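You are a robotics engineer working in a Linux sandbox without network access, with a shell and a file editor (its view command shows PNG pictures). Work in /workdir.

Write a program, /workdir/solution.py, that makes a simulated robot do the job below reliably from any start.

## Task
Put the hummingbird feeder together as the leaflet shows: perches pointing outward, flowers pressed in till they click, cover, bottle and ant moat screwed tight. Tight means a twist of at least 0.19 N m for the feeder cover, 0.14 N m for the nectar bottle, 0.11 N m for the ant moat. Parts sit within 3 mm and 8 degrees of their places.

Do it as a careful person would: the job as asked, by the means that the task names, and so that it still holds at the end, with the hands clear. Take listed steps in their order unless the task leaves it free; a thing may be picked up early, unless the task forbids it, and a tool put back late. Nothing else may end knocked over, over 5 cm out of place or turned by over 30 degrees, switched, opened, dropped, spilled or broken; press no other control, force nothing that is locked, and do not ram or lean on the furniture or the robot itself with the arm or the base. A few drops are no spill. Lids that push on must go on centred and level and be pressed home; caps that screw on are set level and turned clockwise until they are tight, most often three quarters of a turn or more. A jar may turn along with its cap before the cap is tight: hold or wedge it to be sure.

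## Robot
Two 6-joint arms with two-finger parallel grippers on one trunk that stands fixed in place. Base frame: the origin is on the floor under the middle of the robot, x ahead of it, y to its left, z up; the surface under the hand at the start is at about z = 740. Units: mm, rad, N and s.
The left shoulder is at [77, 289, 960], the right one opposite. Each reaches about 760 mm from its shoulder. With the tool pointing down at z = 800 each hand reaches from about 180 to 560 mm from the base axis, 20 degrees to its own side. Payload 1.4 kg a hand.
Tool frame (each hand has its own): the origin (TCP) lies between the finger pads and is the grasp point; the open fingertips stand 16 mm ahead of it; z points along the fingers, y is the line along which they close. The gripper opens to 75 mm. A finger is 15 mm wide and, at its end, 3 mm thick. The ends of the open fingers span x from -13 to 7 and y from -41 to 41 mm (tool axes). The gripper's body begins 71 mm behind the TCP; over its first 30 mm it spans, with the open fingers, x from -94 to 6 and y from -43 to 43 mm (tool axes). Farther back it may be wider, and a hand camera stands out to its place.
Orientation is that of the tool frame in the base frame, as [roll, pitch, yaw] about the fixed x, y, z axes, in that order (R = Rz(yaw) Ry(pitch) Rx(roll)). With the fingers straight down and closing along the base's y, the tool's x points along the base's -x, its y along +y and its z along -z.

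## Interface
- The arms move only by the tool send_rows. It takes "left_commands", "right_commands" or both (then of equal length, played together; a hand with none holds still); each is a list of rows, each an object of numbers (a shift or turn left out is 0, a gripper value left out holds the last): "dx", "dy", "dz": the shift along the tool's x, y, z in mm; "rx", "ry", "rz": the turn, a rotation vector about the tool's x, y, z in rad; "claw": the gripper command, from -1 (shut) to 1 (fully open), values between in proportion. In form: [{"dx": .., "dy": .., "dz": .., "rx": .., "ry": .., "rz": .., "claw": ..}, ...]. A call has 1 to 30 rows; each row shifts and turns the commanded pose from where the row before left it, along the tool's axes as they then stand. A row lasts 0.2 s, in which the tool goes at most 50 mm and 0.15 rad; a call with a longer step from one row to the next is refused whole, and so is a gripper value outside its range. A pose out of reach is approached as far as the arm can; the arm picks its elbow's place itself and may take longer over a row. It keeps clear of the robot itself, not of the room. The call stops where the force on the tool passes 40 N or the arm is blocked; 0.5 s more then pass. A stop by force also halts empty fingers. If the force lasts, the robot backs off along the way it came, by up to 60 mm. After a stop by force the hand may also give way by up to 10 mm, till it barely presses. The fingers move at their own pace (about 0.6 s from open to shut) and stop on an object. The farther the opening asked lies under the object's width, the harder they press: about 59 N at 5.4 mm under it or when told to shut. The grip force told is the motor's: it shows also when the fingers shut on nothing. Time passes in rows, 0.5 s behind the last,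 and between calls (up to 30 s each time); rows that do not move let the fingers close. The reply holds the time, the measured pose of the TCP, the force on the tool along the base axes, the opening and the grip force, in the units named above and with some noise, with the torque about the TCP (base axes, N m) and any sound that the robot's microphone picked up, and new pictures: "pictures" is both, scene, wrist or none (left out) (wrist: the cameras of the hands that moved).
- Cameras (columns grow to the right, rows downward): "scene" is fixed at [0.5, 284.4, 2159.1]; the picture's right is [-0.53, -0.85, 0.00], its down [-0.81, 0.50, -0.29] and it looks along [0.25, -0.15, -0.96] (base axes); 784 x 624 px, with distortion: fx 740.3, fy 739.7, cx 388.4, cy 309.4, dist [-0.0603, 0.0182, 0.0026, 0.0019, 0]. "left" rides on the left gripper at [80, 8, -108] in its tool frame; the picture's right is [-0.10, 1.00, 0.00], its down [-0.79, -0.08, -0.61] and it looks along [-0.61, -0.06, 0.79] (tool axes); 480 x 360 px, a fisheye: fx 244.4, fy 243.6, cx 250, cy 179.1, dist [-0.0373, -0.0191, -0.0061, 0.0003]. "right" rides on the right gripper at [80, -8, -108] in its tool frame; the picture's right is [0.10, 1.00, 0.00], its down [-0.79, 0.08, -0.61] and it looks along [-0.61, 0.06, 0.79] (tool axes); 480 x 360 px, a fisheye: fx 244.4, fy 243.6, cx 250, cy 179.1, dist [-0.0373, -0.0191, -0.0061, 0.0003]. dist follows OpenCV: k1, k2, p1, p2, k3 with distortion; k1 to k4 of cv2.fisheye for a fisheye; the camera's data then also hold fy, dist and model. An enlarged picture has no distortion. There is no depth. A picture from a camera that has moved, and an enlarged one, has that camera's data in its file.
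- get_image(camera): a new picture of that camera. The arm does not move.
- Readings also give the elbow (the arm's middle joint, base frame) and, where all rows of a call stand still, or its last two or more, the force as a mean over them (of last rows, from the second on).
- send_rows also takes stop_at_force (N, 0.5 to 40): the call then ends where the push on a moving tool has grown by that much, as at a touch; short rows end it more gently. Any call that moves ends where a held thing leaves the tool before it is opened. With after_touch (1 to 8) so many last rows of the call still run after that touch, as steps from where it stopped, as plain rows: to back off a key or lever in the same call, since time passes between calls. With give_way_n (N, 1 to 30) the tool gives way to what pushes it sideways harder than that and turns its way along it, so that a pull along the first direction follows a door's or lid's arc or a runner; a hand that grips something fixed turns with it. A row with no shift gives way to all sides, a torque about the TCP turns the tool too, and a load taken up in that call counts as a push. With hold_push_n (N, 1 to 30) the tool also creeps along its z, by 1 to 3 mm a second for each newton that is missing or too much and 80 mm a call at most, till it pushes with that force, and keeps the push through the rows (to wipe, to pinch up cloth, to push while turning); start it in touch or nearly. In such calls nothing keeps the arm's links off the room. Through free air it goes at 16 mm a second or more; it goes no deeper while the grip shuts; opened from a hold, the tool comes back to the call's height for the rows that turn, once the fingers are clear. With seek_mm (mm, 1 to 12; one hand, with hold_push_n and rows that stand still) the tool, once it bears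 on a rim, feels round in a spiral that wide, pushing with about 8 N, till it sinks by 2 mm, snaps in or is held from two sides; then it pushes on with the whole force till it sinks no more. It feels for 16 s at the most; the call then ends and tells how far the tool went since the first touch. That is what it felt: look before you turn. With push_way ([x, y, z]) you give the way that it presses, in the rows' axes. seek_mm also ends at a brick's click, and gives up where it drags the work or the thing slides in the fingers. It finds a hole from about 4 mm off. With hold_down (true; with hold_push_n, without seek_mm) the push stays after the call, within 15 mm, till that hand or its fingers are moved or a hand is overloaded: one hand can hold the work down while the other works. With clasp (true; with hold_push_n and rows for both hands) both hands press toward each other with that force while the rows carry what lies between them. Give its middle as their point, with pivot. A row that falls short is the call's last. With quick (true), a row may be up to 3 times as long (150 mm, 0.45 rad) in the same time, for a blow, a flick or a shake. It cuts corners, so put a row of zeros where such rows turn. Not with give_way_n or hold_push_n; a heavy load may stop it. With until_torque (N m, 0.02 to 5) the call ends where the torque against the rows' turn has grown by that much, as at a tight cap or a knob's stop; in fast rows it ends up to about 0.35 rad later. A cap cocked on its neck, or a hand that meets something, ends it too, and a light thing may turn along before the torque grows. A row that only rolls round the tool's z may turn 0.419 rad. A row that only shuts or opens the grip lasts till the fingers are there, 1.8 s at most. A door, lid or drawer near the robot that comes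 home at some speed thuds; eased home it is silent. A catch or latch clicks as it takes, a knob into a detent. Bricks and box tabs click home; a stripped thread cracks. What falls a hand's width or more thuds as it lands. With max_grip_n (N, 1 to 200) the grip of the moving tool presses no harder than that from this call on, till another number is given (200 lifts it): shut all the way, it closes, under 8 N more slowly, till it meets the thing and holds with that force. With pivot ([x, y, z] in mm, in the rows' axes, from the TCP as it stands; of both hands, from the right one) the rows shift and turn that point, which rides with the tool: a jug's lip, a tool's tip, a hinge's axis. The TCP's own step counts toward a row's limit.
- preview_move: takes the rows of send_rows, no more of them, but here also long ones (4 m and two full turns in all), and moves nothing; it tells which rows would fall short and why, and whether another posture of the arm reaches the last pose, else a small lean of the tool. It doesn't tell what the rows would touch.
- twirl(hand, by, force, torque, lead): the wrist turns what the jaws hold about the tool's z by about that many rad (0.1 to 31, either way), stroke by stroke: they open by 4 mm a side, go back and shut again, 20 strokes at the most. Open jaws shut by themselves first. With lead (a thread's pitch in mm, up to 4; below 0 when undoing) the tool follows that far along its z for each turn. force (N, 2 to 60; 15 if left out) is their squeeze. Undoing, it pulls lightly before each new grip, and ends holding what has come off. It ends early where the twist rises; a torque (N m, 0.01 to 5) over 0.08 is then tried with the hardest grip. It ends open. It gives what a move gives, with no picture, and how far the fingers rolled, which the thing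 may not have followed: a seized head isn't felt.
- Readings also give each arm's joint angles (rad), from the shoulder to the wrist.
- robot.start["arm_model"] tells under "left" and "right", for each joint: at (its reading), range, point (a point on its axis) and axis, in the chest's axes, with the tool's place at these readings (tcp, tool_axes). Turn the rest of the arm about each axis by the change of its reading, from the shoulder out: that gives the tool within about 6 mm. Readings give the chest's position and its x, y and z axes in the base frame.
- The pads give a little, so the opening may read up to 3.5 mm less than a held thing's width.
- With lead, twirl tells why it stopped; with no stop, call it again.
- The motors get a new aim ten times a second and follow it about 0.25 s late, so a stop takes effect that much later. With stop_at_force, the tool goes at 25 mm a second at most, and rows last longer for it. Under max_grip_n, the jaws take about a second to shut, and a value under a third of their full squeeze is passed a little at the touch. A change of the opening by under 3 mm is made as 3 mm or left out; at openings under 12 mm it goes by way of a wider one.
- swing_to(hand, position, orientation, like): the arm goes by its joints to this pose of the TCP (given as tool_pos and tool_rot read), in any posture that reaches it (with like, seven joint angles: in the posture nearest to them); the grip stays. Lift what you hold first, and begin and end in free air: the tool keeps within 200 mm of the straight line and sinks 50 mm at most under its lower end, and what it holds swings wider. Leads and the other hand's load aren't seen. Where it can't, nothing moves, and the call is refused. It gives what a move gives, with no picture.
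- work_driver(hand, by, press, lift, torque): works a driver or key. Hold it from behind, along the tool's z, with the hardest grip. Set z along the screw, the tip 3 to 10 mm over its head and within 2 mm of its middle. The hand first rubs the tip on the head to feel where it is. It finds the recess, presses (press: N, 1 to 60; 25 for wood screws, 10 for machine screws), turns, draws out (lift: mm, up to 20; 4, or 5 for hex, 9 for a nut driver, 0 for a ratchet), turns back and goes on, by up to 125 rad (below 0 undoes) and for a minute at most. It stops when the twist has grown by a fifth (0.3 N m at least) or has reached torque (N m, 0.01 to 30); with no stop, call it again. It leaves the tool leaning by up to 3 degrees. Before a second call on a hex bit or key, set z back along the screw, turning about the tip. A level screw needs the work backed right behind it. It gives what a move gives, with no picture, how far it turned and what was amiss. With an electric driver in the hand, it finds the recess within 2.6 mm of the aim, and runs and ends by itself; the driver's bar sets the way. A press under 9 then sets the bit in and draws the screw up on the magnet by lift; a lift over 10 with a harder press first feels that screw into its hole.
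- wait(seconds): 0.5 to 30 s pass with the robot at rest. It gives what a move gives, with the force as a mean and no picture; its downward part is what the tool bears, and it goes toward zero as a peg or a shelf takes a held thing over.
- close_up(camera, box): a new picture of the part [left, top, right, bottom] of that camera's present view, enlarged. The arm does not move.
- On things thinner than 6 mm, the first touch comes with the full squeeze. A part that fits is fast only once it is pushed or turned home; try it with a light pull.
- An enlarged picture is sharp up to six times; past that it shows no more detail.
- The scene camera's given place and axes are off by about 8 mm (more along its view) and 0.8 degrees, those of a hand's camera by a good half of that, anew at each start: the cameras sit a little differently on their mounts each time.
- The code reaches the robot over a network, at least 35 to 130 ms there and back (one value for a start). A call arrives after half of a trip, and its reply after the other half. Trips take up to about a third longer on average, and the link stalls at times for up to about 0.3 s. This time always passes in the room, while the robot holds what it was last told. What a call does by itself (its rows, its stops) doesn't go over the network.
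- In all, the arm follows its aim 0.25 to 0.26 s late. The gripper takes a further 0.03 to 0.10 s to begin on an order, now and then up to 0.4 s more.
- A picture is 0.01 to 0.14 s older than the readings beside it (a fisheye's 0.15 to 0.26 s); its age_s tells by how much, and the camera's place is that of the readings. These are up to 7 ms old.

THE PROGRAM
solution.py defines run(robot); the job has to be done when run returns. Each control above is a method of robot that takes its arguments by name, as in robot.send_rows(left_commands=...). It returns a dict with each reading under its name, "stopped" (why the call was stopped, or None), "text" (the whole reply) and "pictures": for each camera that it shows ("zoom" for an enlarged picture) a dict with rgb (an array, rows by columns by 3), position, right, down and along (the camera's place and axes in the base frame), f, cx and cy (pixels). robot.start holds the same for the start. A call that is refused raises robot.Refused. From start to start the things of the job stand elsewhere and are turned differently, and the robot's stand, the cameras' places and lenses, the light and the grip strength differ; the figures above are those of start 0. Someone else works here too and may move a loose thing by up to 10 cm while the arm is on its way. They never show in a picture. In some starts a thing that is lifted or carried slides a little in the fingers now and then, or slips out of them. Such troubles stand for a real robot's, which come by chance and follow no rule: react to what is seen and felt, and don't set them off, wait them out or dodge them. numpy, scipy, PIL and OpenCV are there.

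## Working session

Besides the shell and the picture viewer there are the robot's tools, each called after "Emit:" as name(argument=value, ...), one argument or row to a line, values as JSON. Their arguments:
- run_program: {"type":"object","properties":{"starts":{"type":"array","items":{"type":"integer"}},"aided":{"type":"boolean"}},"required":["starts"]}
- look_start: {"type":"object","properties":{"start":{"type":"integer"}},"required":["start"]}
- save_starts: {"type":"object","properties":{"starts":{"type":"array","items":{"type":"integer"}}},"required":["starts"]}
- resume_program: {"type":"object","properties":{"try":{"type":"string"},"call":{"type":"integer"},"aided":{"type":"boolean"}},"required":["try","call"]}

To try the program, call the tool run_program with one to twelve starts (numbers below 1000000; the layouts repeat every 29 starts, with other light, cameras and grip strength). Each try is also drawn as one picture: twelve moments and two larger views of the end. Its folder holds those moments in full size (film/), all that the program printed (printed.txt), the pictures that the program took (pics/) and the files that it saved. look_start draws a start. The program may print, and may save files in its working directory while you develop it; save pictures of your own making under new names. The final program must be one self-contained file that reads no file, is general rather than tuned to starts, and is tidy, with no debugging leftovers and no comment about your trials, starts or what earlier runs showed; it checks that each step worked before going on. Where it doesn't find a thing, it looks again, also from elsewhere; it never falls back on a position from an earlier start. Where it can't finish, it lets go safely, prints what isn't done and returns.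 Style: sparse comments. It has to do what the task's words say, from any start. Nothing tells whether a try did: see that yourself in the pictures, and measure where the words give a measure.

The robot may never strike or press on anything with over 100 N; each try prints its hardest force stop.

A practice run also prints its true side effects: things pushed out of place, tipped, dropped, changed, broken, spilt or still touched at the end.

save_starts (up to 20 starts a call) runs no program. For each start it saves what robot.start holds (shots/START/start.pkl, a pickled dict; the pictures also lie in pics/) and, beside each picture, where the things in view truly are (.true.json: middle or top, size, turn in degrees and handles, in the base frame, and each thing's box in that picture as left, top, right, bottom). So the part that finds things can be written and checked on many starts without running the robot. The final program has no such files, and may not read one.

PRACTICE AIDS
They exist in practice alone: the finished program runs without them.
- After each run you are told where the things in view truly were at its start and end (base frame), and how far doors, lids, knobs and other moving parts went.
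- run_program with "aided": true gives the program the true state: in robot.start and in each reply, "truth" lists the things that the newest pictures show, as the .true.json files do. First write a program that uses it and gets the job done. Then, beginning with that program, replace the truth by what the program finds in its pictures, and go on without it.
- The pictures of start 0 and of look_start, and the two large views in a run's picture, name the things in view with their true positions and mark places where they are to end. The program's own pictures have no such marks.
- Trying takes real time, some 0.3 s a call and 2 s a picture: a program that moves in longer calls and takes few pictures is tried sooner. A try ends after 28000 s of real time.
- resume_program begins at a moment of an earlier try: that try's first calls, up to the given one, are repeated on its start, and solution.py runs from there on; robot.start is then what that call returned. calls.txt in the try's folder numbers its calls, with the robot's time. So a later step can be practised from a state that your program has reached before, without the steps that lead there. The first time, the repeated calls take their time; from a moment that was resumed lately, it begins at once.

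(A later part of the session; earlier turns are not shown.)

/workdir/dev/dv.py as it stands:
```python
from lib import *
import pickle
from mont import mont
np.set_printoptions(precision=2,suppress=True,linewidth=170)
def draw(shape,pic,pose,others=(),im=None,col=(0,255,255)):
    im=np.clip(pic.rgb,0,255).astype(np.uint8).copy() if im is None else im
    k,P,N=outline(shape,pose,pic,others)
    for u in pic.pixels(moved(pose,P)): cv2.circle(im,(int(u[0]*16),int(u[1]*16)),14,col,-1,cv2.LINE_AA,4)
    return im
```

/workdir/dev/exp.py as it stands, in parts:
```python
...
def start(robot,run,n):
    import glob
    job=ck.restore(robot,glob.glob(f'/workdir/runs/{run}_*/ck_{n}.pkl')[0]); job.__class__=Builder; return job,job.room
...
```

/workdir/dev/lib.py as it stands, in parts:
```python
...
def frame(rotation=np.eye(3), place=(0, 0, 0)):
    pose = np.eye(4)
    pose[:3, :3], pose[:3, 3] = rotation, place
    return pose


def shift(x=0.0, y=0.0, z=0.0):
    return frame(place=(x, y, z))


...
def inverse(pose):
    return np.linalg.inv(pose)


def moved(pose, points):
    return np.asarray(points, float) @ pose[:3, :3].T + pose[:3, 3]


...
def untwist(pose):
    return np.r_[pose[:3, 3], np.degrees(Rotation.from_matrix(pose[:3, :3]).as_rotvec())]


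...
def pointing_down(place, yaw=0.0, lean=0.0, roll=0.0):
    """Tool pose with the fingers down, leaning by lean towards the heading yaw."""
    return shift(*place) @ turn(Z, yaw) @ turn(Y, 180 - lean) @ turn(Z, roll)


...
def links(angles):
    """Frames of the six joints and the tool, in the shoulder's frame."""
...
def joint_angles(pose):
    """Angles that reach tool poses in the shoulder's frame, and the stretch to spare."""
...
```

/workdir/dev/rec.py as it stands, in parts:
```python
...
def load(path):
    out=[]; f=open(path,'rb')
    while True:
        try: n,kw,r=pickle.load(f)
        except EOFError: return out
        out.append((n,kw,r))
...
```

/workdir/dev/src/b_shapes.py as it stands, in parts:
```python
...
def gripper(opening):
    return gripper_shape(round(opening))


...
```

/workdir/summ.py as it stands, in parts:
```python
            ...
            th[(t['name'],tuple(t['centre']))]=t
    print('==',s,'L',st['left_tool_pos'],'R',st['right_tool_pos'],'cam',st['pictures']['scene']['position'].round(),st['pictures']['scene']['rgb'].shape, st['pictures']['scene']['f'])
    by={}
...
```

```bash
cd /workdir/dev && cat src/g_plan.py src/h_job.py src/i_feeder.py; cat cur.py exp.py ck.py
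```

```text
# ---------------------------------------------------------------- planning

class Grip:
    """A way to hold a shape: tool poses in its frame, one for each turn of it that makes no difference."""

    def __init__(self, poses, width, opening, cost, kind):
        self.poses, self.width, self.opening, self.cost, self.kind = poses, width, opening, cost, kind


def make_grips(shape, spins, *families):
    """Families give kind, frames whose y is the closing line, width, opening, pitches, depths and cost."""
    grips = []
    for kind, bases, width, opening, pitches, depths, cost in families:
        for base, pitch in itertools.product(bases, pitches):
            for rank, depth in enumerate(depths):
                poses = spins @ base @ turn(Y, 180 - pitch) @ shift(x=1.5, z=-depth)
                if all(piece.distance(moved(inverse(pose), shape.surface), 5) > 0.3
                       for pose in poses[:3] for piece in gripper(width + 2.5).pieces):
                    grips.append(Grip(poses, width, opening, cost + 0.25 * rank, kind))
    return grips


def all_grips():
    round_spins, both = turn(Z, np.arange(0, 360, 20)), turn(Z, np.array([0, 180]))
    circle = range(-180, 180, 10)
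    return {
        BASIN: make_grips(BASIN, BASIN.symmetries,
                          ('main', shift(77, 0, 9) @ both, 19.5, 40, range(-30, 51, 10), (10, 13), 0)),
        COVER: make_grips(COVER, round_spins, ('main', [shift(z=22)], 36, 56, range(-30, 51, 10), (9, 12), 0)),
        PERCH: make_grips(PERCH, np.eye(4)[None],
                          ('main', shift(2.5, 0, 7) @ both, 15.3, 31, circle, (11, 13.5), 0),
                          ('rod', [shift(23, 0, 7.75) @ turn(X, roll) @ end for roll in range(0, 360, 15) for end in both],
                           5.3, 19, (-15, 0, 20, 40), (11,), 1.5)),
        FLOWER: make_grips(FLOWER, round_spins,
                           ('main', [shift(z=8.3)], 13.6, 29, circle, (11, 13.5), 0),
                           ('petals', [shift(z=1.2)], 26.5, 42, circle, (8, 11), 1.0)),
        BOTTLE: make_grips(BOTTLE, round_spins,
                           ('main', [shift(z=95)], 55.4, 75, range(-150, 151, 10), (3,), 0),
                           ('main', [shift(z=72), shift(z=120)], 55.4, 75, range(-150, 151, 10), (3,), 0.4),
                           ('neck', [shift(z=11)], 26, 46, range(-150, 151, 10), (8,), 3.0)),
        MOAT: make_grips(MOAT, round_spins, ('main', [shift(z=24.5)], 44.2, 64, circle, (6, 10), 0)),
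    }


# Poses in which a part may be set down between two grips, with their cost.
RESTS = {BASIN: [(way, 0) for way in turns([0], 0, (0, 24, 48))], COVER: [(np.eye(4), 0)],
         PERCH: [(way, 0) for way in turns([PERCH_REST], 30)],
         FLOWER: [(np.eye(4), 0.3)] + [(way, 0) for way in turns([46, 124], 30)]
         + [(way, 1.0) for way in turns([60, 110], 30)],
         BOTTLE: [(way, 0) for way in turns([90], 20)],
         MOAT: [(np.eye(4), 0)] + [(way, 0) for way in turns([90], 30)] + [(way, 1.0) for way in turns([12], 30)]}
REGRIP = 5.0
FEEDER_RADIUS = 122.0


class Planner:
    def __init__(self, room):
        self.room, self.grips, self.reserved = room, all_grips(), None

    def free_places(self, *without):
        """Grid points over the part of the table that things have stood on, with the free radius at each."""
        axes, low, high = self.room.ground()
        grid = np.stack(np.meshgrid(*(np.arange(a, b, 10) for a, b in zip(low, high))), -1).reshape(-1, 2)
        inside = np.minimum(grid - low, high - grid).min(1)
        points = np.vstack([moved(thing.pose(), thing.shape.surface) for thing in self.room.known(*without)])
        return grid @ axes, cKDTree(points[:, :2]).query(grid @ axes)[0], inside

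    def spots(self, thing):
        places, free, inside = self.free_places(thing)
        size = norm(thing.shape.corners[:, :2] if thing.shape in FLAT else thing.shape.corners - thing.shape.centre).max()
        if self.reserved is not None:
            free = np.minimum(free, norm(places - self.reserved) - FEEDER_RADIUS)
        usable = (free > size + 12) & (inside > min(size, 45))
        reach = [norm(places - arm.shoulder[:2, 3]) for arm in self.room.arms]
        base = 3 * np.clip(size + 55 - free, 0, None) + 0.1 * norm(places - thing.middle()[:2]) + np.where(usable, 0, np.inf)
        wishes = [np.maximum(*reach), norm(places - thing.middle()[:2])]
        wishes += [abs(radius - best) for radius in reach for best in (400, 470)]
        chosen = []
        for wish in wishes:
            cost = base + wish + sum(500 * (norm(places - spot) < 45) for spot in chosen)
            if np.isfinite(cost.min()):
                chosen.append(places[cost.argmin()])
        return chosen

    def rests(self, thing):
        return [(thing.shape.resting(way, spot), cost) for spot in self.spots(thing) for way, cost in RESTS[thing.shape]]

    def strain(self, arm, poses, opening):
        """How awkward tool poses are for an arm, as far as its joints and the table tell."""
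        spare = arm.solve(poses)[1]
        corners = gripper(opening).hull
        lowest = (poses[..., 2, :3] @ corners.T).min(-1) + poses[..., 2, 3] - TABLE
        lean = 180 - tilt(poses)
        return np.where((spare > 3) & (lowest > 1.5), 9 / np.maximum(spare, 3) + (lean / 50) ** 2, np.inf)

    def crowding(self, arm, tool, opening, obstacles):
        """The cost of what stands near a grip and its approach."""
        if min(arm.solve(shift(z=25) @ tool)[1], arm.solve(tool @ shift(z=-45))[1]) < 1.5:
            return np.inf
        spare = np.inf
        for back in (0, 20, 45):
            spare = min(spare, self.room.clearance(arm, tool @ shift(z=-back), opening, obstacles))
            if spare < 1.0:
                return np.inf
        return 2.0 / spare

    def plan(self, thing, goals, wish=None):
        """The cheapest chain of moves (arm, grip, tool pose to take it, tool pose to leave it, goal or None)."""
        direct = self.chain(thing, [], goals, wish)
        if direct[0] < 2 * REGRIP + 1.5:
            return direct[1]
        cost, moves = min(direct, self.chain(thing, self.rests(thing), goals, wish), key=lambda result: result[0])
        if not moves:
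            raise Setback(f'no way was found to take the {thing.shape.name} to its place')
        return moves

    def chain(self, thing, rests, goals, wish):
        holds = [(arm, grip) for arm in self.room.arms for grip in self.grips[thing.shape]]
        holder = next((arm for arm in self.room.arms if arm.load is thing), None)
        if holder:
            used = holder.hold
            poses = used.poses @ inverse(used.poses[0]) @ inverse(thing.local)
            holds.append((holder, Grip(poses, used.width, used.opening, used.cost, used.kind)))
        places = np.array([thing.pose()] + [pose for pose, _ in rests] + [pose for pose, _ in goals])
        tolls = np.array([0] + [cost for _, cost in rests + goals])
        first_goal = len(places) - len(goals)
        costs = np.stack([self.strain(arm, places[:, None] @ grip.poses, grip.opening) + grip.cost / 2
                          for arm, grip in holds], 1)
        for index, (arm, grip) in enumerate(holds if wish else ()):
            costs[first_goal:, index] += wish(arm, grip, places[first_goal:, None] @ grip.poses)
        if holder:
            costs[0] = np.inf
            costs[0, -1] = 0
        obstacles = {arm: self.room.obstacles(arm, thing, parked=True) for arm in self.room.arms}
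        checked, best = set(), costs.min(2)
        for _ in range(1500):
            steps = self.shortest(best, tolls, first_goal, bool(holder))
            if steps is None:
                break
            total, steps = steps
            visits = [(place, hold, costs[place, hold].argmin()) for start, hold, end in steps for place in (start, end)]
            fresh = [visit for visit in visits[bool(holder):] if visit not in checked]
            if not fresh:
                tools = [places[place] @ holds[hold][1].poses[spin] for place, hold, spin in visits]
                return total, [(*holds[hold], tools[2 * i], tools[2 * i + 1], end - first_goal if end >= first_goal else None)
                               for i, (_, hold, end) in enumerate(steps)]
            for place, hold, spin in fresh:
                arm, grip = holds[hold]
                checked.add((place, hold, spin))
                costs[place, hold, spin] += self.crowding(arm, places[place] @ grip.poses[spin], grip.opening, obstacles[arm])
                best[place, hold] = costs[place, hold].min()
        return np.inf, None

    @staticmethod
    def shortest(costs, tolls, first_goal, held):
        """Cheapest run of (place, hold, place) from place 0 to a goal."""
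        reached, layers, result = np.r_[0, np.full(len(costs) - 1, np.inf)], [], None
        for depth in range(4 if first_goal > 1 else 1):
            taking = reached[:first_goal, None] + costs[:first_goal]
            if held and depth:
                taking[:, -1] = np.inf
            leaving = taking.min(0) + costs
            reached = leaving.min(1) + tolls + REGRIP
            reached[0] = np.inf
            layers.append((taking.argmin(0), leaving.argmin(1)))
            end = first_goal + reached[first_goal:].argmin()
            if reached[end] < (result[0] if result else np.inf):
                result = reached[end], []
                for starts, holds in layers[::-1]:
                    result[1].insert(0, (starts[holds[end]], holds[end], end))
                    end = starts[holds[end]]
        return result
# ---------------------------------------------------------------- handling

SQUEEZE = {BASIN: 200, COVER: 200, PERCH: 200, FLOWER: 200, BOTTLE: 30, MOAT: 30}


class Handler:
    """Finds things, picks them up and puts them down."""

    def __init__(self, robot):
        self.robot, self.room = robot, Room(robot)
        self.planner = Planner(self.room)

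    def missing(self):
        return [thing for thing in self.room.things if not thing.known]

    def reachable(self, place):
        return self.room.reach_of(place) / 760

    def park(self, *arms):
        for arm in arms:
            if gap(arm.pose(), self.room.home(arm))[0] > 20:
                self.room.travel(arm, self.room.home(arm))

    def survey(self):
        room = self.room
        for arm in room.arms:
            room.find_fingers(arm)
        self.park(*room.arms)
        room.scan(self.missing(), self.reachable)
        for arm in room.arms:
            self.calibrate(arm)
            self.park(arm)
        room.footprints = [thing.corners() for thing in room.known()]

    def calibrate(self, arm):
        """Looks at the large things from postures that differ most, which shows the arm's errors."""
        room, postures = self.room, [arm.solve(arm.pose())[0]]
        marks = sorted((thing for thing in room.known() if thing.shape in FLAT[:3]),
                       key=lambda thing: norm(thing.middle() - arm.shoulder[:3, 3]))
        for mark in [*marks[:2], room.basin, *marks[:2]]:
            poses = room.viewpoints(arm, mark.middle(), (240, 310, 380), TABLE + (110 if room.bottle.known else 210))
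            if mark.known and len(poses):
                angles = arm.solve(poses)[0]
                novelty = np.min([norm(angles - posture) for posture in postures], 0)
                obstacles = room.obstacles(arm)
                for index in np.argsort(-novelty):
                    if room.clearance(arm, poses[index], arm.opening, obstacles, limit=50) > 40:
                        room.travel(arm, poses[index])
                        room.look(arm, mark)
                        postures.append(angles[index])
                        break
                if self.missing():
                    room.discover(room.snap(arm.camera), self.missing(), self.reachable, 1)

    def sight(self, arm, thing, *focus):
        if not self.room.look(arm, thing, *focus):
            raise Setback(f'the {thing.shape.name} is not where it was')

    def pick(self, arm, thing, grip, tool):
        """Takes a thing up, unless it turns out to lie otherwise than was planned for."""
        room, planned = self.room, thing.pose()
        hold = inverse(planned) @ tool
        self.park(room.other(arm))
        room.travel(arm, tool @ shift(z=-50), grip.opening)
        for back in (20, 0):
            self.sight(arm, thing)
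            distance, angle = gap(planned, thing.shape.nearest(thing.pose(), planned))
            if distance > 12 or angle > 14:
                return
            goal = thing.shape.nearest(thing.pose(), planned) @ hold
            floor = max(TABLE, thing.corners()[:, 2].min())
            goal = shift(z=max(0, floor + 1 - moved(goal, gripper(grip.opening).hull)[:, 2].min())) @ goal
            arm.approach(goal @ shift(z=-back), goal @ shift(z=-back - 12), tries=1 if back else 3)
        print('   at', self.robot.n, untwist(inverse(goal) @ arm.pose()), arm.reply[arm.side + '_wrist_force'])  # DEV
        width = arm.grip(0, SQUEEZE[thing.shape])
        print('   gripped', thing.shape.name, width, grip.width, arm.reply[arm.side + '_finger_force'])  # DEV
        if abs(width - grip.width) > 4.5:
            arm.grip(grip.opening)
            arm.line(arm.pose() @ shift(z=-40))
            raise Setback(f'the grip on the {thing.shape.name} failed')
        aside = untwist(inverse(arm.pose()) @ thing.shape.nearest(thing.pose(), planned) @ hold)[1]
        thing.hang(arm.hand, shift(*(-aside * arm.pose()[:3, 1])) @ thing.pose(), variance(1.5, 1.5, 1.5, 4, 4, 4))
        arm.load, arm.hold = thing, grip
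        arm.line(shift(z=25) @ arm.pose())
        room.look(arm, thing)
        print('   in hand', untwist(hold @ thing.local))  # DEV

    def release(self, arm, parent=None, slack=1.0):
        thing = arm.load
        arm.grip(arm.hold.opening)
        thing.hang(parent, thing.pose(), variance(*[slack] * 3, *[2 * slack] * 3))
        arm.load = None

    def set_down(self, arm, tool):
        room, thing = self.room, arm.load
        tool = shift(z=TABLE - moved(tool @ thing.local, thing.shape.corners)[:, 2].min()) @ tool
        room.travel(arm, shift(z=20) @ tool)
        arm.approach(shift(z=4) @ tool, shift(z=16) @ tool, 1.5, 2)
        arm.line(shift(z=-1.5) @ tool, 3.0)
        self.release(arm, slack=3.0)
        if thing.shape in FLAT:
            pose = levelled(thing.pose())
            thing.hang(None, shift(z=TABLE - pose[2, 3]) @ pose, variance(4, 4, 0.2, 0.05, 0.05, 4))
        arm.line(arm.pose() @ shift(z=-45))
        self.sight(arm, thing)

    def fetch(self, thing, goals, wish=None):
        """Gets a thing into a hand that can take it to one of the goals: the arm, the goal and the tool's pose there."""
        for _ in range(12):
            moves = self.planner.plan(thing, goals, wish)
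            arm, grip, take, leave, goal = moves[0]
            print(' plan', thing.shape.name, [(m[0].side, m[1].kind, round(180 - tilt(m[2])), round(180 - tilt(m[3])), m[3][:3, 3].round(), m[4]) for m in moves])  # DEV
            if arm.load is not thing:
                self.pick(arm, thing, grip, take)
            elif goal is None:
                self.set_down(arm, leave)
            else:
                return arm, goal, leave
        raise Setback(f'the {thing.shape.name} could not be taken the right way round')

    def carry(self, thing, goals):
        arm, _, tool = self.fetch(thing, goals)
        self.set_down(arm, tool)
# ---------------------------------------------------------------- assembly

class Builder(Handler):
    def site(self):
        """Where to build: one hand must get straight above the tall feeder, and the other must reach its side."""
        room = self.room
        loose = [thing for thing in room.known() if thing.shape not in (BOARD, BLOCK)]
        places, free, inside = self.planner.free_places(*loose)
        here = room.basin.pose()[:2, 3]
        stay = norm(places - here).argmin()
        places[stay] = here
        cost = 0.08 * np.clip(FEEDER_RADIUS + 8 - free, 0, None) + 0.1 * np.clip(65 - inside, 0, None) + 1.5
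        cost[(free < 98) | (inside < 28)] += 100
        cost[stay] -= 1.5
        for thing in loose[1:]:
            apart = cKDTree(moved(thing.pose(), thing.shape.surface)[:, :2]).query(places)[0]
            cost += (apart < FEEDER_RADIUS) * (3.0 if thing is room.bottle else 1.0)
        options = []
        for arm in room.arms:
            offsets = places - arm.shoulder[:2, 3]
            tools = turn(Z, np.degrees(np.arctan2(offsets[:, 1], offsets[:, 0])) + [[0], [50]]) @ turn(Y, 180)
            tools[..., :2, 3], tools[..., 2, 3] = places, [[TABLE + 40], [TABLE + 235]]
            spare = arm.solve(tools)[1].min(0)
            across = norm(places - room.other(arm).shoulder[:2, 3])
            total = cost + 15 / np.maximum(spare, 0.5) + 0.03 * np.clip(across - 520, 0, None) + 100 * (across > 660)
            options.append((total.min(), places[total.argmin()], arm))
            self.dbg = getattr(self, 'dbg', {}); i = total.argmin(); self.dbg[arm.side] = total[i], places[i], free[i], inside[i], spare[i], across[i], norm(offsets[i])  # DEV
        return min(options, key=lambda option: option[0])[1:]

    def place_basin(self):
        room = self.room
        place, self.turner = self.site()
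        self.planner.reserved = place
        print('site', place, self.turner.side)  # DEV
        for thing in room.known(room.basin, room.board, room.block):
            if norm(moved(thing.pose(), thing.shape.surface)[:, :2] - place).min() < FEEDER_RADIUS:
                self.carry(thing, self.planner.rests(thing))
        if norm(room.basin.pose()[:2, 3] - place) > 12:
            self.carry(room.basin, [(shift(*place, TABLE) @ turn(Z, yaw), 0) for yaw in range(0, 72, 12)])

    def lower(self, arm, parent, seat, heights):
        """Brings the held part down over its seat (a pose on the parent), looking at both on the way."""
        thing = arm.load

        def tool(height):
            return parent.pose() @ seat @ shift(z=height) @ inverse(thing.local)

        self.room.travel(arm, tool(heights[0]))
        for height in heights[1:]:
            self.sight(arm, self.room.basin, (parent.pose() @ seat)[None, :3, 3], 80 if thing.shape is COVER else 50)
            self.sight(arm, thing)
            arm.approach(tool(height), tool(height + 11), 0.35, 4 if height == heights[-1] else 1)
            print('   over', self.robot.n, untwist(inverse(parent.pose() @ seat) @ thing.pose()))  # DEV
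        return tool
from exp import *
def main(robot):
    job,room=start(robot,'021',209)
    basin,cover=room.basin,room.cover
    seats=[turn(Z,a)@shift(LUG_RADIUS,0,LUG_TOP) for a in FIFTHS]
    for thing in [room.things[i] for i in (8,9,10,6,7)]:
        arm,i,tool=job.fetch(thing,[(basin.pose()@s,0) for s in seats]); seat=seats.pop(i)
        def rel(): return untwist(inverse(basin.pose()@seat)@thing.pose())
        def where(tag): print(tag,robot.n,rel(),tq(arm))
        heights=(PEG+25,PEG+10,PEG+3.5)
        for k in range(3):
            tool=job.lower(arm,basin,seat,heights); heights=(PEG+8,PEG+3)
            arm.line(shift(z=PEG-6-rel()[2])@arm.pose(),2.0); where('== down')
            if rel()[2]<PEG-3.5: break
            room.estimate.touch(basin,thing,LUG_TOP+PEG-0.1*arm.reply[arm.side+'_wrist_force'][2]); where('touched')
        else: return
        arm.line(shift(z=-2-rel()[2])@arm.pose(),2.0); where('== home')
        arm.push(15); where('push 15'); arm.push(1); where('ease')
        job.release(arm,basin); thing.fitted=True
        arm.line(arm.pose()@shift(z=-40)); room.look(arm,thing); where('left'); ck.save(job,'in')
from dv import *
from rec import *
import time, ck, contextlib, traceback, importlib
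def show(room):
    for t in room.things: print(t.shape.name,t.known,t.middle().round(1),tilt(t.pose()).round(1),'foot',round(t.corners()[:,2].min(),1))
    for arm in room.arms: print(arm.joints.errors, untwist(arm.flange.local), untwist(inverse(arm.shoulder)@arm.base.local))
def run(robot):
    robot=Rec(robot); t0=time.process_time(); msg=''
    import cur
    with open('log.txt','w',buffering=1) as f, contextlib.redirect_stdout(f):
        try: msg=cur.main(robot)
        except Exception: msg=traceback.format_exc()[-900:]; print(msg)
    print('cpu',round(time.process_time()-t0),'calls',robot.n,msg)
def extra(r):
    return ' | '.join(l for l in r['text'].split('\n') if not l.startswith(('time_s','left_','right_','chest','left joints','right joints')))
def say(job,arm,tag=''):
    r=arm.reply; s=arm.side
    print(tag,job.robot.n,'t',r['time_s'],'tcp',arm.pose()[:3,3].round(2),'roll',round(arm.joints.read[5]),'F',r[s+'_wrist_force'],'M',r[s+'_moment'],'w',arm.opening,r['stopped'] or '',extra(r))
def yaw(p): return round(np.degrees(np.arctan2(p[1,0],p[0,0])),1)
def start(robot,run,n):
    import glob
    job=ck.restore(robot,glob.glob(f'/workdir/runs/{run}_*/ck_{n}.pkl')[0]); job.__class__=Builder; return job,job.room
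def spin(arm,axis,angle,step=7.5,rest=0,**o):
    n=int(np.ceil(abs(angle)/step)); t=arm.pose()
    return arm.follow([axis@turn(Z,-a)@inverse(axis)@t for a in np.linspace(0,angle,n+1)[1:]],rest=rest,**o)
def tq(arm):
    r=arm.reply; s=arm.side
    return 'roll %d Mz %.2f F %s z %.1f %s%s'%(arm.joints.read[5],r[s+'_moment'][2],r[s+'_wrist_force'],arm.pose()[2,3],r['stopped'] or '',extra(r))
def see(job,arm,things=None):
    room=job.room; basin,cover=room.basin,room.cover
    basin.hang(None,basin.pose(),variance(3,3,.2,.05,.05,10)); cover.hang(None,cover.pose(),variance(3,3,2,1,1,20))
    for t in (cover,basin):
        pic=room.zoom(arm.camera,t.corners(),10); best=None
        for a in range(-36,36,9):
            m=Match(t.shape,pic,inverse(arm.camera.pose())@t.pose()@turn(Z,a),variance(3,3,2,1,1,6),room.around(arm.camera,t),14)
            if best is None or m.merit>best.merit: best=m
        t.local=t.local@turn(Z,untwist(inverse(t.pose())@arm.camera.pose()@best.pose)[5]); room.accept(arm.camera,t,best)
    print('  see',job.robot.n,'basin',basin.pose()[:3,3].round(1),round(yaw(basin.pose())%72,1),'rel',untwist(inverse(basin.pose())@cover.pose()).round(1)[:5],round((yaw(cover.pose())-yaw(basin.pose()))%72,1))
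_track=Room.track; _adopt=Room.adopt; _snap=Room.snap; _look=Room.look
def snap(self,*a,**k):
    p=_snap(self,*a,**k); Room.pic=p; return p
def look(self,arm,thing,*a,**k):
    r=_look(self,arm,thing,*a,**k); p=Room.pic; im=None
    try:
        for t in [thing]+([self.cover] if thing is self.basin and self.cover.fitted else []):
            im=draw(t.shape,p,inverse(p.camera.pose())@t.pose(),self.around(p.camera,t),im)
        cv2.imwrite(f'ov_{self.robot.n}.jpg',im[...,::-1])
    except Exception as e: print('overlay',e)
    return r
Room.snap=snap; Room.look=look
import pickle, lib
SH={k:v for k,v in vars(lib).items() if isinstance(v,lib.Shape)}
def save(job,name=None):
    class P(pickle.Pickler):
        def persistent_id(s,o):
            if o is job.robot: return 'robot'
            if o is job.planner: return 'planner'
            if isinstance(o,lib.Shape): return o.name.upper()
    n=job.robot.n
    P(open(f'ck_{n}.pkl','wb')).dump(job); print('CHECKPOINT',n,name)
def restore(robot,path):
    class U(pickle.Unpickler):
        def persistent_load(s,k): return robot if k=='robot' else None if k=='planner' else SH[k]
    job=U(open(path,'rb')).load(); job.planner=lib.Planner(job.room)
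    if robot is not None: robot.n=int(path.split('_')[-1][:-4]); open('offset','w').write(str(robot.n))
    return job
```

```bash
cd /workdir/dev && cat src/c_vision.py; cat lg; cat calls.py | head -60
```

```text
# ------------------------------------------------------------------ vision

def white_balance(rgb):
    pixels = rgb.reshape(-1, 3)[::7].astype(np.float32)
    top = pixels.max(1)
    grey = pixels[(top > 60) & (top < 250) & (pixels.min(1) > 0.72 * top)]
    return 1 / np.median(grey / grey.mean(1, keepdims=True), 0) if len(grey) > 200 else np.ones(3, np.float32)


def given_pose(data):
    return frame(np.array([data['right'], data['down'], data['along']]).T, data['position'])


class Lens:
    def __init__(self, data):
        self.focal = np.array([data['f'], data.get('fy', data['f'])], float)
        self.middle = np.array([data['cx'], data['cy']], float)
        self.size = np.array(data['rgb'].shape[1::-1])
        self.bend, self.fisheye = data.get('dist'), data.get('model') == 'fisheye'

    def pixels(self, points):
        flat = points[..., :2] / np.maximum(points[..., 2:], 1e-3)
        if self.fisheye:
            angle = np.arctan(norm(flat))[..., None]
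            flat = unit(flat) * angle * np.polyval([*self.bend[::-1], 1], angle ** 2)
        elif self.bend is not None:
            square = (flat ** 2).sum(-1, keepdims=True)
            flat = flat * (1 + self.bend[0] * square + self.bend[1] * square ** 2)
        return flat * self.focal + self.middle

    def ray(self, pixel):
        flat = wanted = (np.asarray(pixel) - self.middle) / self.focal
        for _ in range(30):
            seen = (self.pixels(np.r_[flat, 1]) - self.middle) / self.focal
            flat = flat + (wanted - seen) * (1 + self.fisheye * min(flat @ flat, 1.5))
        return unit(np.r_[flat, 1])

    def shows(self, pixels, border=3):
        return ((pixels >= border) & (pixels < self.size - border)).all(-1)


class Picture(Lens):
    def __init__(self, data, camera, balance):
        super().__init__(data)
        self.camera, self.maps = camera, {}
        self.rgb = cv2.GaussianBlur(data['rgb'].astype(np.float32) * balance, (0, 0), 0.8)

    def colour(self, name):
        """How strong a colour is in each pixel, and which pixels have it."""
        if name not in self.maps:
            r, g, b = cv2.split(self.rgb)
            value = np.maximum(np.maximum(r, g), b) + 12
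            if name == 'red':
                strength = r - np.maximum(g, b)
                has = (strength > 0.2 * value) & (g - b < 0.3 * strength)
            elif name == 'green':
                strength = g - np.maximum(r, b)
                has = strength > 0.13 * value
            elif name == 'yellow':
                strength = np.maximum(g - 1.5 * b, 0)
                has = (g - b > 0.38 * value) & (r > 0.9 * g) & (g > 0.55 * r)
            elif name == 'wood':
                strength = r - b
                has = (strength > 0.16 * value) & (g > 0.7 * r) & (g < 0.99 * r) & (value > 70)
                has &= self.colour('yellow')[1] == 0
            elif name == 'ring':
                patch = np.ones((9, 9), np.uint8)
                ground = cv2.morphologyEx(self.rgb, cv2.MORPH_CLOSE, patch)
                pale = (ground.min(2) > 70) & (ground[..., 0] < 1.14 * ground[..., 1:].min(2))
                strength = cv2.morphologyEx((r - g) / value, cv2.MORPH_TOPHAT, patch)
                strength *= cv2.erode(pale.astype(np.uint8), patch[2:, 2:])
                has = strength > 0.05
            elif name == 'black':
                strength = -self.rgb.mean(2)
                has = (value < 95) & (value - 12 - self.rgb.min(2) < 25)
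            else:
                strength, has = value, value > 80
            self.maps[name] = strength, has.astype(np.float32)
        return self.maps[name]

    def paint(self, pieces, pose, canvas=None, scale=1.0, corner=(0, 0)):
        canvas = np.zeros(self.size[::-1], np.uint8) if canvas is None else canvas
        for piece in pieces:
            points = moved(pose, piece.corners)
            if points[:, 2].min() > 5:
                pixels = (self.pixels(points) * scale - corner) * 8
                cv2.fillConvexPoly(canvas, cv2.convexHull(pixels.astype(np.int32)), 1, shift=3)
        return canvas

    def edges(self, kind, pixels, normals, reach):
        """Offsets along the normals to the nearest edges of a kind, and which were found."""
        step = max(0.5, reach / 20)
        count, pad = int(reach / step) + 1, int(round(max(2.5, 2 * step) / step))
        offsets = np.arange(-count - pad, count + pad + 1) * step
        lines = (pixels[:, None] + offsets[:, None] * normals[:, None]).astype(np.float32)
        strength, has = (cv2.remap(image, lines, None, cv2.INTER_LINEAR, borderMode=cv2.BORDER_REPLICATE)
                         for image in self.colour(kind))
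        near = max(1, int(1 / step))

        def at(values, offset):
            return values[:, pad + offset:pad + offset + 2 * count + 1]

        inner, outer = at(strength, -pad), at(strength, pad)
        fall = at(strength, -near) - at(strength, near)
        if kind == 'ring':
            response = at(strength, 0) / 0.1 * at(has, 0)
        elif kind == 'hole':
            response = -fall / (0.25 * outer) * (inner < 0.82 * outer)
        elif kind == 'pale':
            response = abs(fall) / 12
        elif kind == 'black':
            response = fall / 25 * (outer < 1.35 * inner) * at(has, -pad)
        else:
            response = fall / (0.2 * abs(inner) + 4) * (outer < 0.55 * inner) * at(has, -pad)
        offsets = offsets[pad:-pad]
        peak = np.clip((response * np.exp(-(offsets / reach) ** 2)).argmax(1), 1, 2 * count - 1)
        rows = np.arange(len(peak))
        before, top, after = ((response if kind in ('ring', 'pale') else abs(fall))[rows, peak + i] for i in (-1, 0, 1))
        between = np.clip((before - after) / np.minimum(2 * (before - 2 * top + after), -1e-6), -1, 1)
        return offsets[peak] + between * step, response[rows, peak] > 0.45


def rim(corners, pose, picture, spacing):
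    """Points along the outline of a convex body, and its outward normals in the picture."""
    pixels = picture.pixels(moved(pose, corners))
    first = cv2.convexHull(pixels.astype(np.float32), returnPoints=False)[:, 0]
    last = np.roll(first, -1)
    sides = pixels[last] - pixels[first]
    ends = np.cumsum(norm(sides))
    count = int(np.clip(ends[-1] / spacing, 10, 400))
    along = (np.arange(count) + 0.5) * ends[-1] / count
    side = np.minimum(np.searchsorted(ends, along), len(ends) - 1)
    short = ((ends[side] - along) / (norm(sides)[side] + 1e-9))[:, None]
    return corners[first[side]] * short + corners[last[side]] * (1 - short), unit(sides[side, ::-1] * (1, -1))


def outline(shape, pose, picture, others):
    """The shape's visible edges, by kind, as points on it and normals in the picture."""
    eye = inverse(pose)[:3, 3]
    spacing = max(3.0, shape.radius * picture.focal[0] / pose[2, 3] / 28)
    found = [(piece.colour, piece, *rim(piece.corners, pose, picture, spacing)) for piece in shape.pieces]
    found += [('hole', None, *rim(hole, pose, picture, spacing * 0.6)) for hole in shape.holes if eye[2] > hole[0, 2]]
    for radius, height in shape.rings:
        circle = lathe([(radius + 0.3, height)], 90)
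        along = np.diff(picture.pixels(moved(pose, np.vstack([circle, circle[:1]]))), axis=0)
        facing = (unit(circle[:, :2]) * unit(eye - circle)[:, :2]).sum(1) > 0.15
        found.append(('ring', None, circle[facing], unit(along[facing, ::-1] * (1, -1))))
    kinds = np.concatenate([[kind] * len(points) for kind, _, points, _ in found])
    owners = np.concatenate([[id(piece)] * len(points) for _, piece, points, _ in found])
    points, normals = (np.vstack([row[i] for row in found]) for i in (2, 3))
    seen, border = moved(pose, points), owners != id(None)
    beside = np.c_[normals * seen[:, 2:] / picture.focal[0], np.zeros(len(seen))]
    keep = picture.shows(picture.pixels(seen), 4) & (seen[:, 2] > 20)
    for piece in shape.pieces:
        rows = np.flatnonzero(keep & (owners != id(piece)))
        for offset in (1, 4):
            run = piece.entry(eye, (seen[rows] + offset * border[rows, None] * beside[rows]) @ pose[:3, :3])
            same = border[rows] & (kinds[rows] == piece.colour)
            keep[rows[run < np.where(same, np.inf, 0.97)]] = False
    for other, place in others:
        for piece in other.pieces:
            centre = moved(place, piece.centre)
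            rows = np.flatnonzero(keep & (norm(np.cross(unit(seen), centre)) < piece.radius + 5))
            for offset in (-4, 4) if len(rows) else ():
                run = piece.entry(inverse(place)[:3, 3], (seen[rows] + offset * beside[rows]) @ place[:3, :3])
                keep[rows[run < np.where(kinds[rows] == piece.colour, np.inf, 0.98)]] = False
    return kinds[keep], points[keep], normals[keep]


class Match:
    """A shape's pose in a camera's frame, drawn on to the edges of a picture."""

    def __init__(self, shape, picture, pose, spread, others=(), reach=20.0):
        self.pose, self.score, self.hits, self.merit = pose, 0.0, 0.0, -np.inf
        start, prior = pose, np.zeros((7, 7))
        prior[:6, :6], prior[6, 6] = np.linalg.inv(spread), 6.0
        swell = 0.0
        for reach in [*(reach * 0.65 ** np.arange(int(np.log(max(reach / 3, 1)) / 0.43) + 1)), 3.0, 3.0]:
            if moved(self.pose, shape.centre)[2] < 30:
                return
            kinds, points, normals = outline(shape, self.pose, picture, others)
            if len(points) < 12:
                return
            goals = picture.pixels(moved(self.pose, points))
            found = np.zeros(len(points), bool)
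            for kind in set(kinds):
                rows = kinds == kind
                offsets, found[rows] = picture.edges(kind, goals[rows], normals[rows], reach)
                goals[rows] += offsets[:, None] * normals[rows]
            trust = found * np.where(kinds == 'pale', 0.3, 1.0) / (reach / 3) ** 2
            swells = np.select([kinds == 'hole', kinds == 'ring'], [-1.0, 0.0], 1.0)
            for _ in range(3):
                seen = moved(self.pose, points)
                misses = ((picture.pixels(seen) - goals) * normals).sum(1) + swell * swells
                slope = np.c_[normals, -(normals * seen[:, :2]).sum(1) / seen[:, 2]] * picture.focal[0] / seen[:, 2:]
                slope = slope @ self.pose[:3, :3]
                slope = np.c_[slope, np.radians(np.cross(points, slope)), swells]
                weights = trust / (1 + (misses / (reach / 4)) ** 2)
                info, pull = slope.T @ (slope * weights[:, None]), slope.T @ (weights * misses)
                step = -np.linalg.solve(info + prior, pull + prior @ np.r_[untwist(inverse(start) @ self.pose), swell])
                self.pose, swell = self.pose @ twist(step[:6]), swell + step[6]
        # The quadratic cost that the picture alone sets about the pose, with the swell taken out.
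        pull = pull + info @ step + prior[6] * swell
        link = info[:6, 6] / (info[6, 6] + prior[6, 6])
        self.info, self.pull = info[:6, :6] - np.outer(link, info[6, :6]), pull[:6] - link * pull[6]
        hits = found * np.clip(1.6 - abs(misses) / 1.3, 0, 1)
        weights = np.where(kinds == 'pale', 0.4, 1.0)
        self.score, self.hits, self.merit = np.average(hits, weights=weights), hits @ weights, (hits - 0.55) @ weights


def search(shape, picture, poses, spread, others, tries=8):
    """Matches for the poses whose silhouettes, shifted freely, cover the picture best."""
    middle = moved(poses[0], shape.centre)
    size = shape.radius * picture.focal[0] / middle[2]
    scale = min(1.0, (60 if shape.rings else 26) / size)
    hidden = np.zeros(picture.size[::-1], np.uint8)
    for other, place in others:
        if other.colour in (shape.colour, 'black'):
            picture.paint(other.pieces, place, hidden)
    worth = 2 * picture.colour(shape.colour)[1] - 1
    if shape.rings:
        worth = cv2.GaussianBlur(np.minimum(picture.colour('ring')[0], 0.2) - 0.01, (0, 0), 1 / scale)
    worth = cv2.resize(worth * (1 - hidden), None, fx=scale, fy=scale, interpolation=cv2.INTER_AREA)
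    half = int(size * scale * 1.35) + 2
    worth, ranked = np.pad(worth.astype(np.float32), half), []
    for pose in poses:
        centre = moved(pose, shape.centre)
        corner = picture.pixels(centre) * scale - half
        stamp = np.zeros((2 * half + 1,) * 2, np.float32)
        picture.paint([p for p in shape.pieces if p.colour == shape.colour], pose, stamp, scale, corner)
        for radius, height in shape.rings:
            circle = lathe([(radius, height)], 120)
            circle = circle[(circle[:, :2] * (inverse(pose)[:3, 3] - circle)[:, :2]).sum(1) > 0]
            pixels = np.clip(picture.pixels(moved(pose, circle)) * scale - corner, 0, 2 * half).round().astype(int)
            stamp[pixels[:, 1], pixels[:, 0]] = 1
        _, cover, _, where = cv2.minMaxLoc(cv2.matchTemplate(worth, stamp, cv2.TM_CCORR))
        ray = np.r_[((np.array(where) + 0.5) / scale - 0.5 - picture.middle) / picture.focal, 1]
        ranked.append((-cover, len(ranked), shift(*(unit(ray) * norm(centre) - centre)) @ pose))
    chosen = []
    for _, _, pose in sorted(ranked):
        if len(chosen) < tries and all(gap(pose, other)[1] > 11 for other in chosen):
            chosen.append(pose)
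    return [Match(shape, picture, pose, spread, others, max(8.0, size / 7)) for pose in chosen]
#!/bin/bash
d=$(ls -d /workdir/runs/* | tail -1); [ -n "$1" ] && d=$(ls -d /workdir/runs/$1* | tail -1)
sed -e 's/np.int64//g; s/array//g; s/  */ /g' $d/log.txt | cut -c1-${2:-170}
import sys,glob
from dv import *
from rec import *
def brief(path,a,b,text=False):
    L=load(path); off=0
    try: off=int(open(path.replace('rec.pkl','offset')).read())
    except Exception: pass
    for i,(n,kw,r) in enumerate(L):
        if not a<=i+off<=b or n=='start': continue
        if n in('close_up','get_image'): print(i+off,n,kw.get('camera')); continue
        side=kw.get('hand') or ('left' if 'left_commands' in kw else 'right'); rows=kw.get(side+'_commands',[])
        s=np.array([[q.get(k,0) for k in ROW_KEYS] for q in rows]).reshape(-1,6).sum(0); s[3:]=np.degrees(s[3:])
        o={k:v for k,v in kw.items() if 'commands' not in k and k!='hand'}
        print(i+off,n[:5],side[0],len(rows),s.round(1),o or '','>',np.array(r[side+'_tool_pos']),'F',np.array(r[side+'_wrist_force']),'M',np.array(r[side+'_moment']),'w',r[side+'_gripper_width'],r[side+'_finger_force'],r['stopped'] or '',extra(r))
def extra(r):
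    return ' | '.join(l for l in r['text'].split('\n') if not l.startswith(('time_s','left_','right_','chest','left joints','right joints')))
def pics(path,ns,cols=4,size=300):
    L=load(path); off=0
    try: off=int(open(path.replace('rec.pkl','offset')).read())
    except Exception: pass
    has=[i+off for i,(n,k,r) in enumerate(L) if n in('close_up','get_image')]; ns=[min(has,key=lambda h:abs(h-n)) for n in ns]
    import os; ov=lambda n:path.replace('rec.pkl',f'ov_{n}.jpg')
    ims=[cv2.imread(ov(n))[...,::-1] if os.path.exists(ov(n)) else list(dec(L[n-off][2])['pictures'].values())[0]['rgb'] for n in ns]; mont(ims,min(cols,len(ims)),size,labels=ns)
if __name__=='__main__':
    p=glob.glob(f'/workdir/runs/{sys.argv[1]}*/rec.pkl')[0]
    if sys.argv[2]=='p': pics(p,[int(a) for a in sys.argv[4:]],4,int(sys.argv[3]))
    else: brief(p,int(sys.argv[2]),int(sys.argv[3]))
def picture(run,n,room,side):
    p=glob.glob(f'/workdir/runs/{run}*/rec.pkl')[0]; L=load(p)
    try: off=int(open(p.replace('rec.pkl','offset')).read())
    except Exception: off=0
    cam=room.scene if side=='scene' else room.arms[side=='right'].camera
    return Picture(list(dec(L[n-off][2])['pictures'].values())[0],cam,cam.balance)
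```

```bash
cd /workdir/dev && cat > t1.py <<'E'
from calls import *
p=glob.glob('/workdir/runs/024*/rec.pkl')[0]; L=load(p); off=int(open(p.replace('rec.pkl','offset')).read())
r=L[214-off][2]
print(r['text'])
R=frame(Rotation.from_euler('xyz',r['left_tool_rot']).as_matrix(),r['left_tool_pos'])
print(R.round(2))
a=joint_angles(inverse(shift(60,300,960))@R)[0]; print(a)
for f in links(a): print((shift(60,300,960)@f)[:3,3].round())
c=moved(R,gripper(30).corners); print(c[c[:,0].argsort()[:6]].round())
E
python t1.py; ls /workdir/runs/024*/ /workdir/runs/024*/film; grep -l "robot's body" /workdir/runs/*/log.txt
```

```text
time_s: 339.5
left_tool_pos: [258.7, 82.8, 809.7]
left_tool_rot: [3.088, 0.021, 0.267]
left_wrist_force: [0.0, 1.7, 1.5]
left_moment: [0.04, 0.08, -0.01]
left_gripper_width: 30.7
left_finger_force: 0.1
left_joint angles: [0.948, 0.22, 0.0, 2.314, 0.564, 1.532, -1.925]
left_elbow: [104.9, 236.8, 1218.1]
left hand out of reach, approached as far as the arm can: row 5 (row 5: the arm would meet the robot's body; short by 4.0 mm and 0.017 rad)
right_tool_pos: [267.9, -460.9, 985.7]
right_tool_rot: [3.088, 0.124, 2.435]
right_wrist_force: [0.6, 0.0, -1.4]
right_moment: [-0.05, -0.02, 0.06]
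right_gripper_width: 55.9
right_finger_force: 0.0
right_joint angles: [-0.693, 0.016, 0.0, 1.773, 1.229, 1.518, 0.012]
right_elbow: [78.9, -316.0, 1224.1]
left joints allow a turn about the tool's z of: [0.0, -4.189]
chest position: [0.0, 0.2, 960.0]
chest axes: [[1.0, 0.0, 0.0], [0.0, 1.0, 0.0], [0.0, 0.0, 1.0]]
[[  0.96   0.26  -0.01 258.7 ]
 [  0.26  -0.96  -0.06  82.8 ]
 [ -0.02   0.05  -1.   809.7 ]
 [  0.     0.     0.     1.  ]]
[-54.35  12.62 132.61  32.31   2.19 110.27]
[ 60. 300. 960.]
[ 72. 284. 960.]
[ 105.  237. 1218.]
[ 215.   83. 1051.]
[217.  81. 977.]
[217.  79. 941.]
[259.  83. 810.]
[[153. 105. 868.]
 [154. 107. 909.]
 [166.  76. 861.]
 [166.  77. 875.]
 [174.  47. 862.]
 [174.  48. 876.]]
/workdir/runs/024_start0/:
calls.txt
film
film.png
log.txt
offset
ov_213.jpg
ov_215.jpg
pics
printed.txt
rec.pkl
solution.py

/workdir/runs/024_start0/film:
00_320s.png
01_320s.png
02_320s.png
03_338s.png
04_338s.png
05_338s.png
06_338s.png
07_338s.png
08_338s.png
09_346s.png
10_346s.png
11_346s.png
```

View /workdir/start0/pics/000_scene.png

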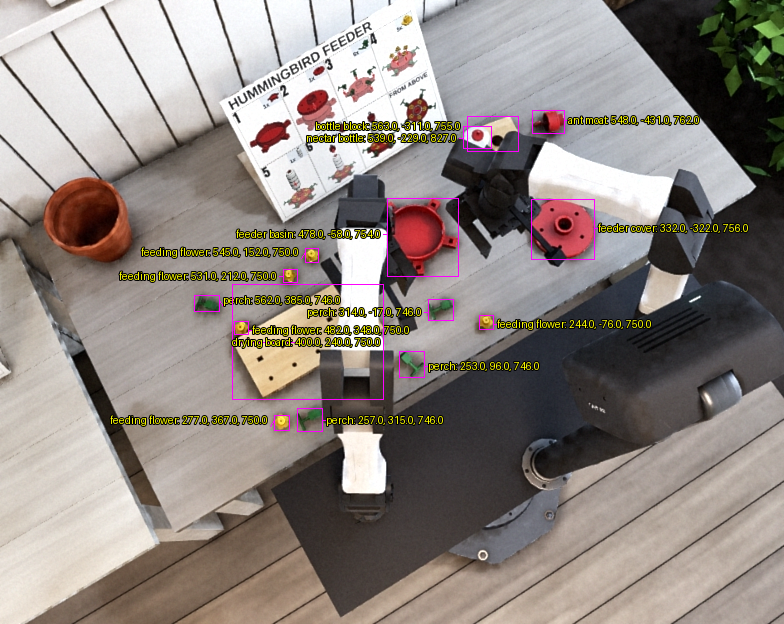

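```bash
cd /workdir/dev && cp cur.py cur_perch.py && cat > cur.py <<'E'
from exp import *
import re,pickle
def main(robot):
    job,room=start(robot,'014_start0'[:3],55)
    rng=np.random.default_rng(0); out=[]
    for arm in room.arms:
        s=SIDE[arm.side]; n=0
        while n<110:
            p=pointing_down((rng.uniform(150,300),s*rng.uniform(-150,480),rng.uniform(755,960)),rng.uniform(-180,180),rng.uniform(0,50),rng.uniform(-180,180))
            a,st=joint_angles(inverse(arm.shoulder)@p)
            if min((a-LOWEST).min(),(HIGHEST-a).min(),st)<4: continue
            c=moved(p,gripper(arm.opening).corners)
            if c[:,0].min()>215 or c[:,0].min()<90: continue
            a0=joint_angles(inverse(arm.shoulder)@arm.reading)[0]
            far=shift(x=90)@p
            a1,st=joint_angles(inverse(arm.shoulder)@far)
            if min((a1-LOWEST).min(),(HIGHEST-a1).min(),st)<2: continue
            up=shift(z=max(0,1000-far[2,3]))@far
            a2,st=joint_angles(inverse(arm.shoulder)@up)
            if min((a2-LOWEST).min(),(HIGHEST-a2).min(),st)<2: continue
            path=[arm.reading]+list(arm.shoulder@links(np.linspace(a0,a2,7)[1:])[-1])+[far]+[shift(x=x)@p for x in np.linspace(90,0,10)[1:]]
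            rows=[dict(zip(ROW_KEYS,map(float,[*st[:3],*np.radians(st[3:])]))) for st in [untwist(inverse(a)@b) for a,b in zip(path,path[1:])]]
            try: r=robot.preview_move(**{arm.side+'_commands':rows})
            except robot.Refused as e: print('refused',e); continue
            n+=1; out.append((arm.side,arm.opening,path,r['text']))
            if n<6: print(c[:,0].min().round(),r['text'])
    pickle.dump(out,open('probe.pkl','wb'))
E
ls -d /workdir/runs/014*; cat rec.py
```

```text
/workdir/runs/014_start0
/workdir/runs/014_start1
/workdir/runs/014_start2
import pickle, time, numpy as np, cv2
class Rec:
    def __init__(s,robot): s.robot=robot; s.start=robot.start; s.Refused=robot.Refused; s.n=0; s.f=open('rec.pkl','wb'); s.put('start',{},robot.start); s.truth=None
    def put(s,name,kw,r):
        r=dict(r)
        if 'pictures' in r and r['pictures']: r['pictures']={k:{**v,'rgb':cv2.imencode('.png',v['rgb'])[1]} for k,v in r['pictures'].items()}
        pickle.dump((name,kw,r),s.f); s.f.flush()
    def __getattr__(s,name):
        f=getattr(s.robot,name)
        def call(**kw):
            r=f(**kw); s.n+=1; s.put(name,kw,r)
            if r.get('truth'): s.truth=r['truth']
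            return r
        return call
def load(path):
    out=[]; f=open(path,'rb')
    while True:
        try: n,kw,r=pickle.load(f)
        except EOFError: return out
        out.append((n,kw,r))
def dec(r):
    r=dict(r)
    if r.get('pictures'): r['pictures']={k:{**v,'rgb':cv2.imdecode(v['rgb'],-1)} for k,v in r['pictures'].items()}
    return r
class Replay:
    class Refused(Exception): pass
    def __init__(s,path): s.log=load(path); s.start=dec(s.log[0][2]); s.n=0; s.truth=None
    def __getattr__(s,name):
        def call(**kw):
            s.n+=1
            if s.n>=len(s.log) or s.log[s.n][0]!=name: raise EOFError(f'diverged at {s.n}: {name}')
            return dec(s.log[s.n][2])
        return call
```

Emit:
resume_program(
  try="014_start0",
  call=55,
)

```text
start 0: the program ran to its end; ended at 104 s after 220 calls; force stops 0; side effects: none; picture: runs/025_start0/film.png
truly, at the start (base frame, mm): feeder basin middle [478.0, -58.0, 754.0], turned 28.0 degrees; perch middle [257.0, 315.0, 746.0], turned 84.0 degrees; perch middle [253.0, 96.0, 746.0], turned -163.0 degrees; perch middle [328.0, 168.0, 754.0], turned -70.0 degrees; perch middle [314.0, -17.0, 746.0], turned 77.0 degrees; perch middle [562.0, 385.0, 746.0], turned 41.0 degrees; feeder cover middle [332.0, -322.0, 756.0], turned 85.0 degrees; feeding flower middle [482.0, 348.0, 750.0], turned -105.0 degrees; feeding flower middle [545.0, 152.0, 750.0], turned 124.0 degrees; feeding flower middle [277.0, 367.0, 750.0], turned 63.0 degrees; feeding flower middle [244.0, -76.0, 750.0], turned 86.0 degrees; feeding flower middle [531.0, 212.0, 750.0], turned 172.0 degrees; nectar bottle middle [539.0, -229.0, 827.0], turned -28.0 degrees; ant moat middle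 [548.0, -431.0, 762.0], turned -108.0 degrees; drying board middle [400.0, 240.0, 750.0], turned -90.0 degrees; bottle block middle [563.0, -311.0, 755.0], turned -98.0 degrees
truly, at the end (base frame, mm): feeder basin middle [478.0, -58.0, 754.0], turned 28.0 degrees; perch middle [257.0, 315.0, 746.0], turned 84.0 degrees; perch middle [253.0, 96.0, 746.0], turned -163.0 degrees; perch middle [328.0, 168.0, 754.0], turned -70.0 degrees; perch middle [314.0, -17.0, 746.0], turned 77.0 degrees; perch middle [562.0, 385.0, 746.0], turned 41.0 degrees; feeder cover middle [332.0, -322.0, 756.0], turned 85.0 degrees; feeding flower middle [482.0, 348.0, 750.0], turned -105.0 degrees; feeding flower middle [545.0, 152.0, 750.0], turned 124.0 degrees; feeding flower middle [277.0, 367.0, 750.0], turned 63.0 degrees; feeding flower middle [244.0, -76.0, 750.0], turned 86.0 degrees; feeding flower middle [531.0, 212.0, 750.0], turned 172.0 degrees; nectar bottle middle [539.0, -229.0, 827.0], turned -28.0 degrees; ant moat middle [548.0, -431.0, 762.0], turned -108.0 degrees; drying board middle [400.0, 240.0, 750.0], turned -90.0 degrees; bottle block middle [563.0, -311.0, 755.0], turned -98.0 degrees
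cpu 2 calls 275 None
```

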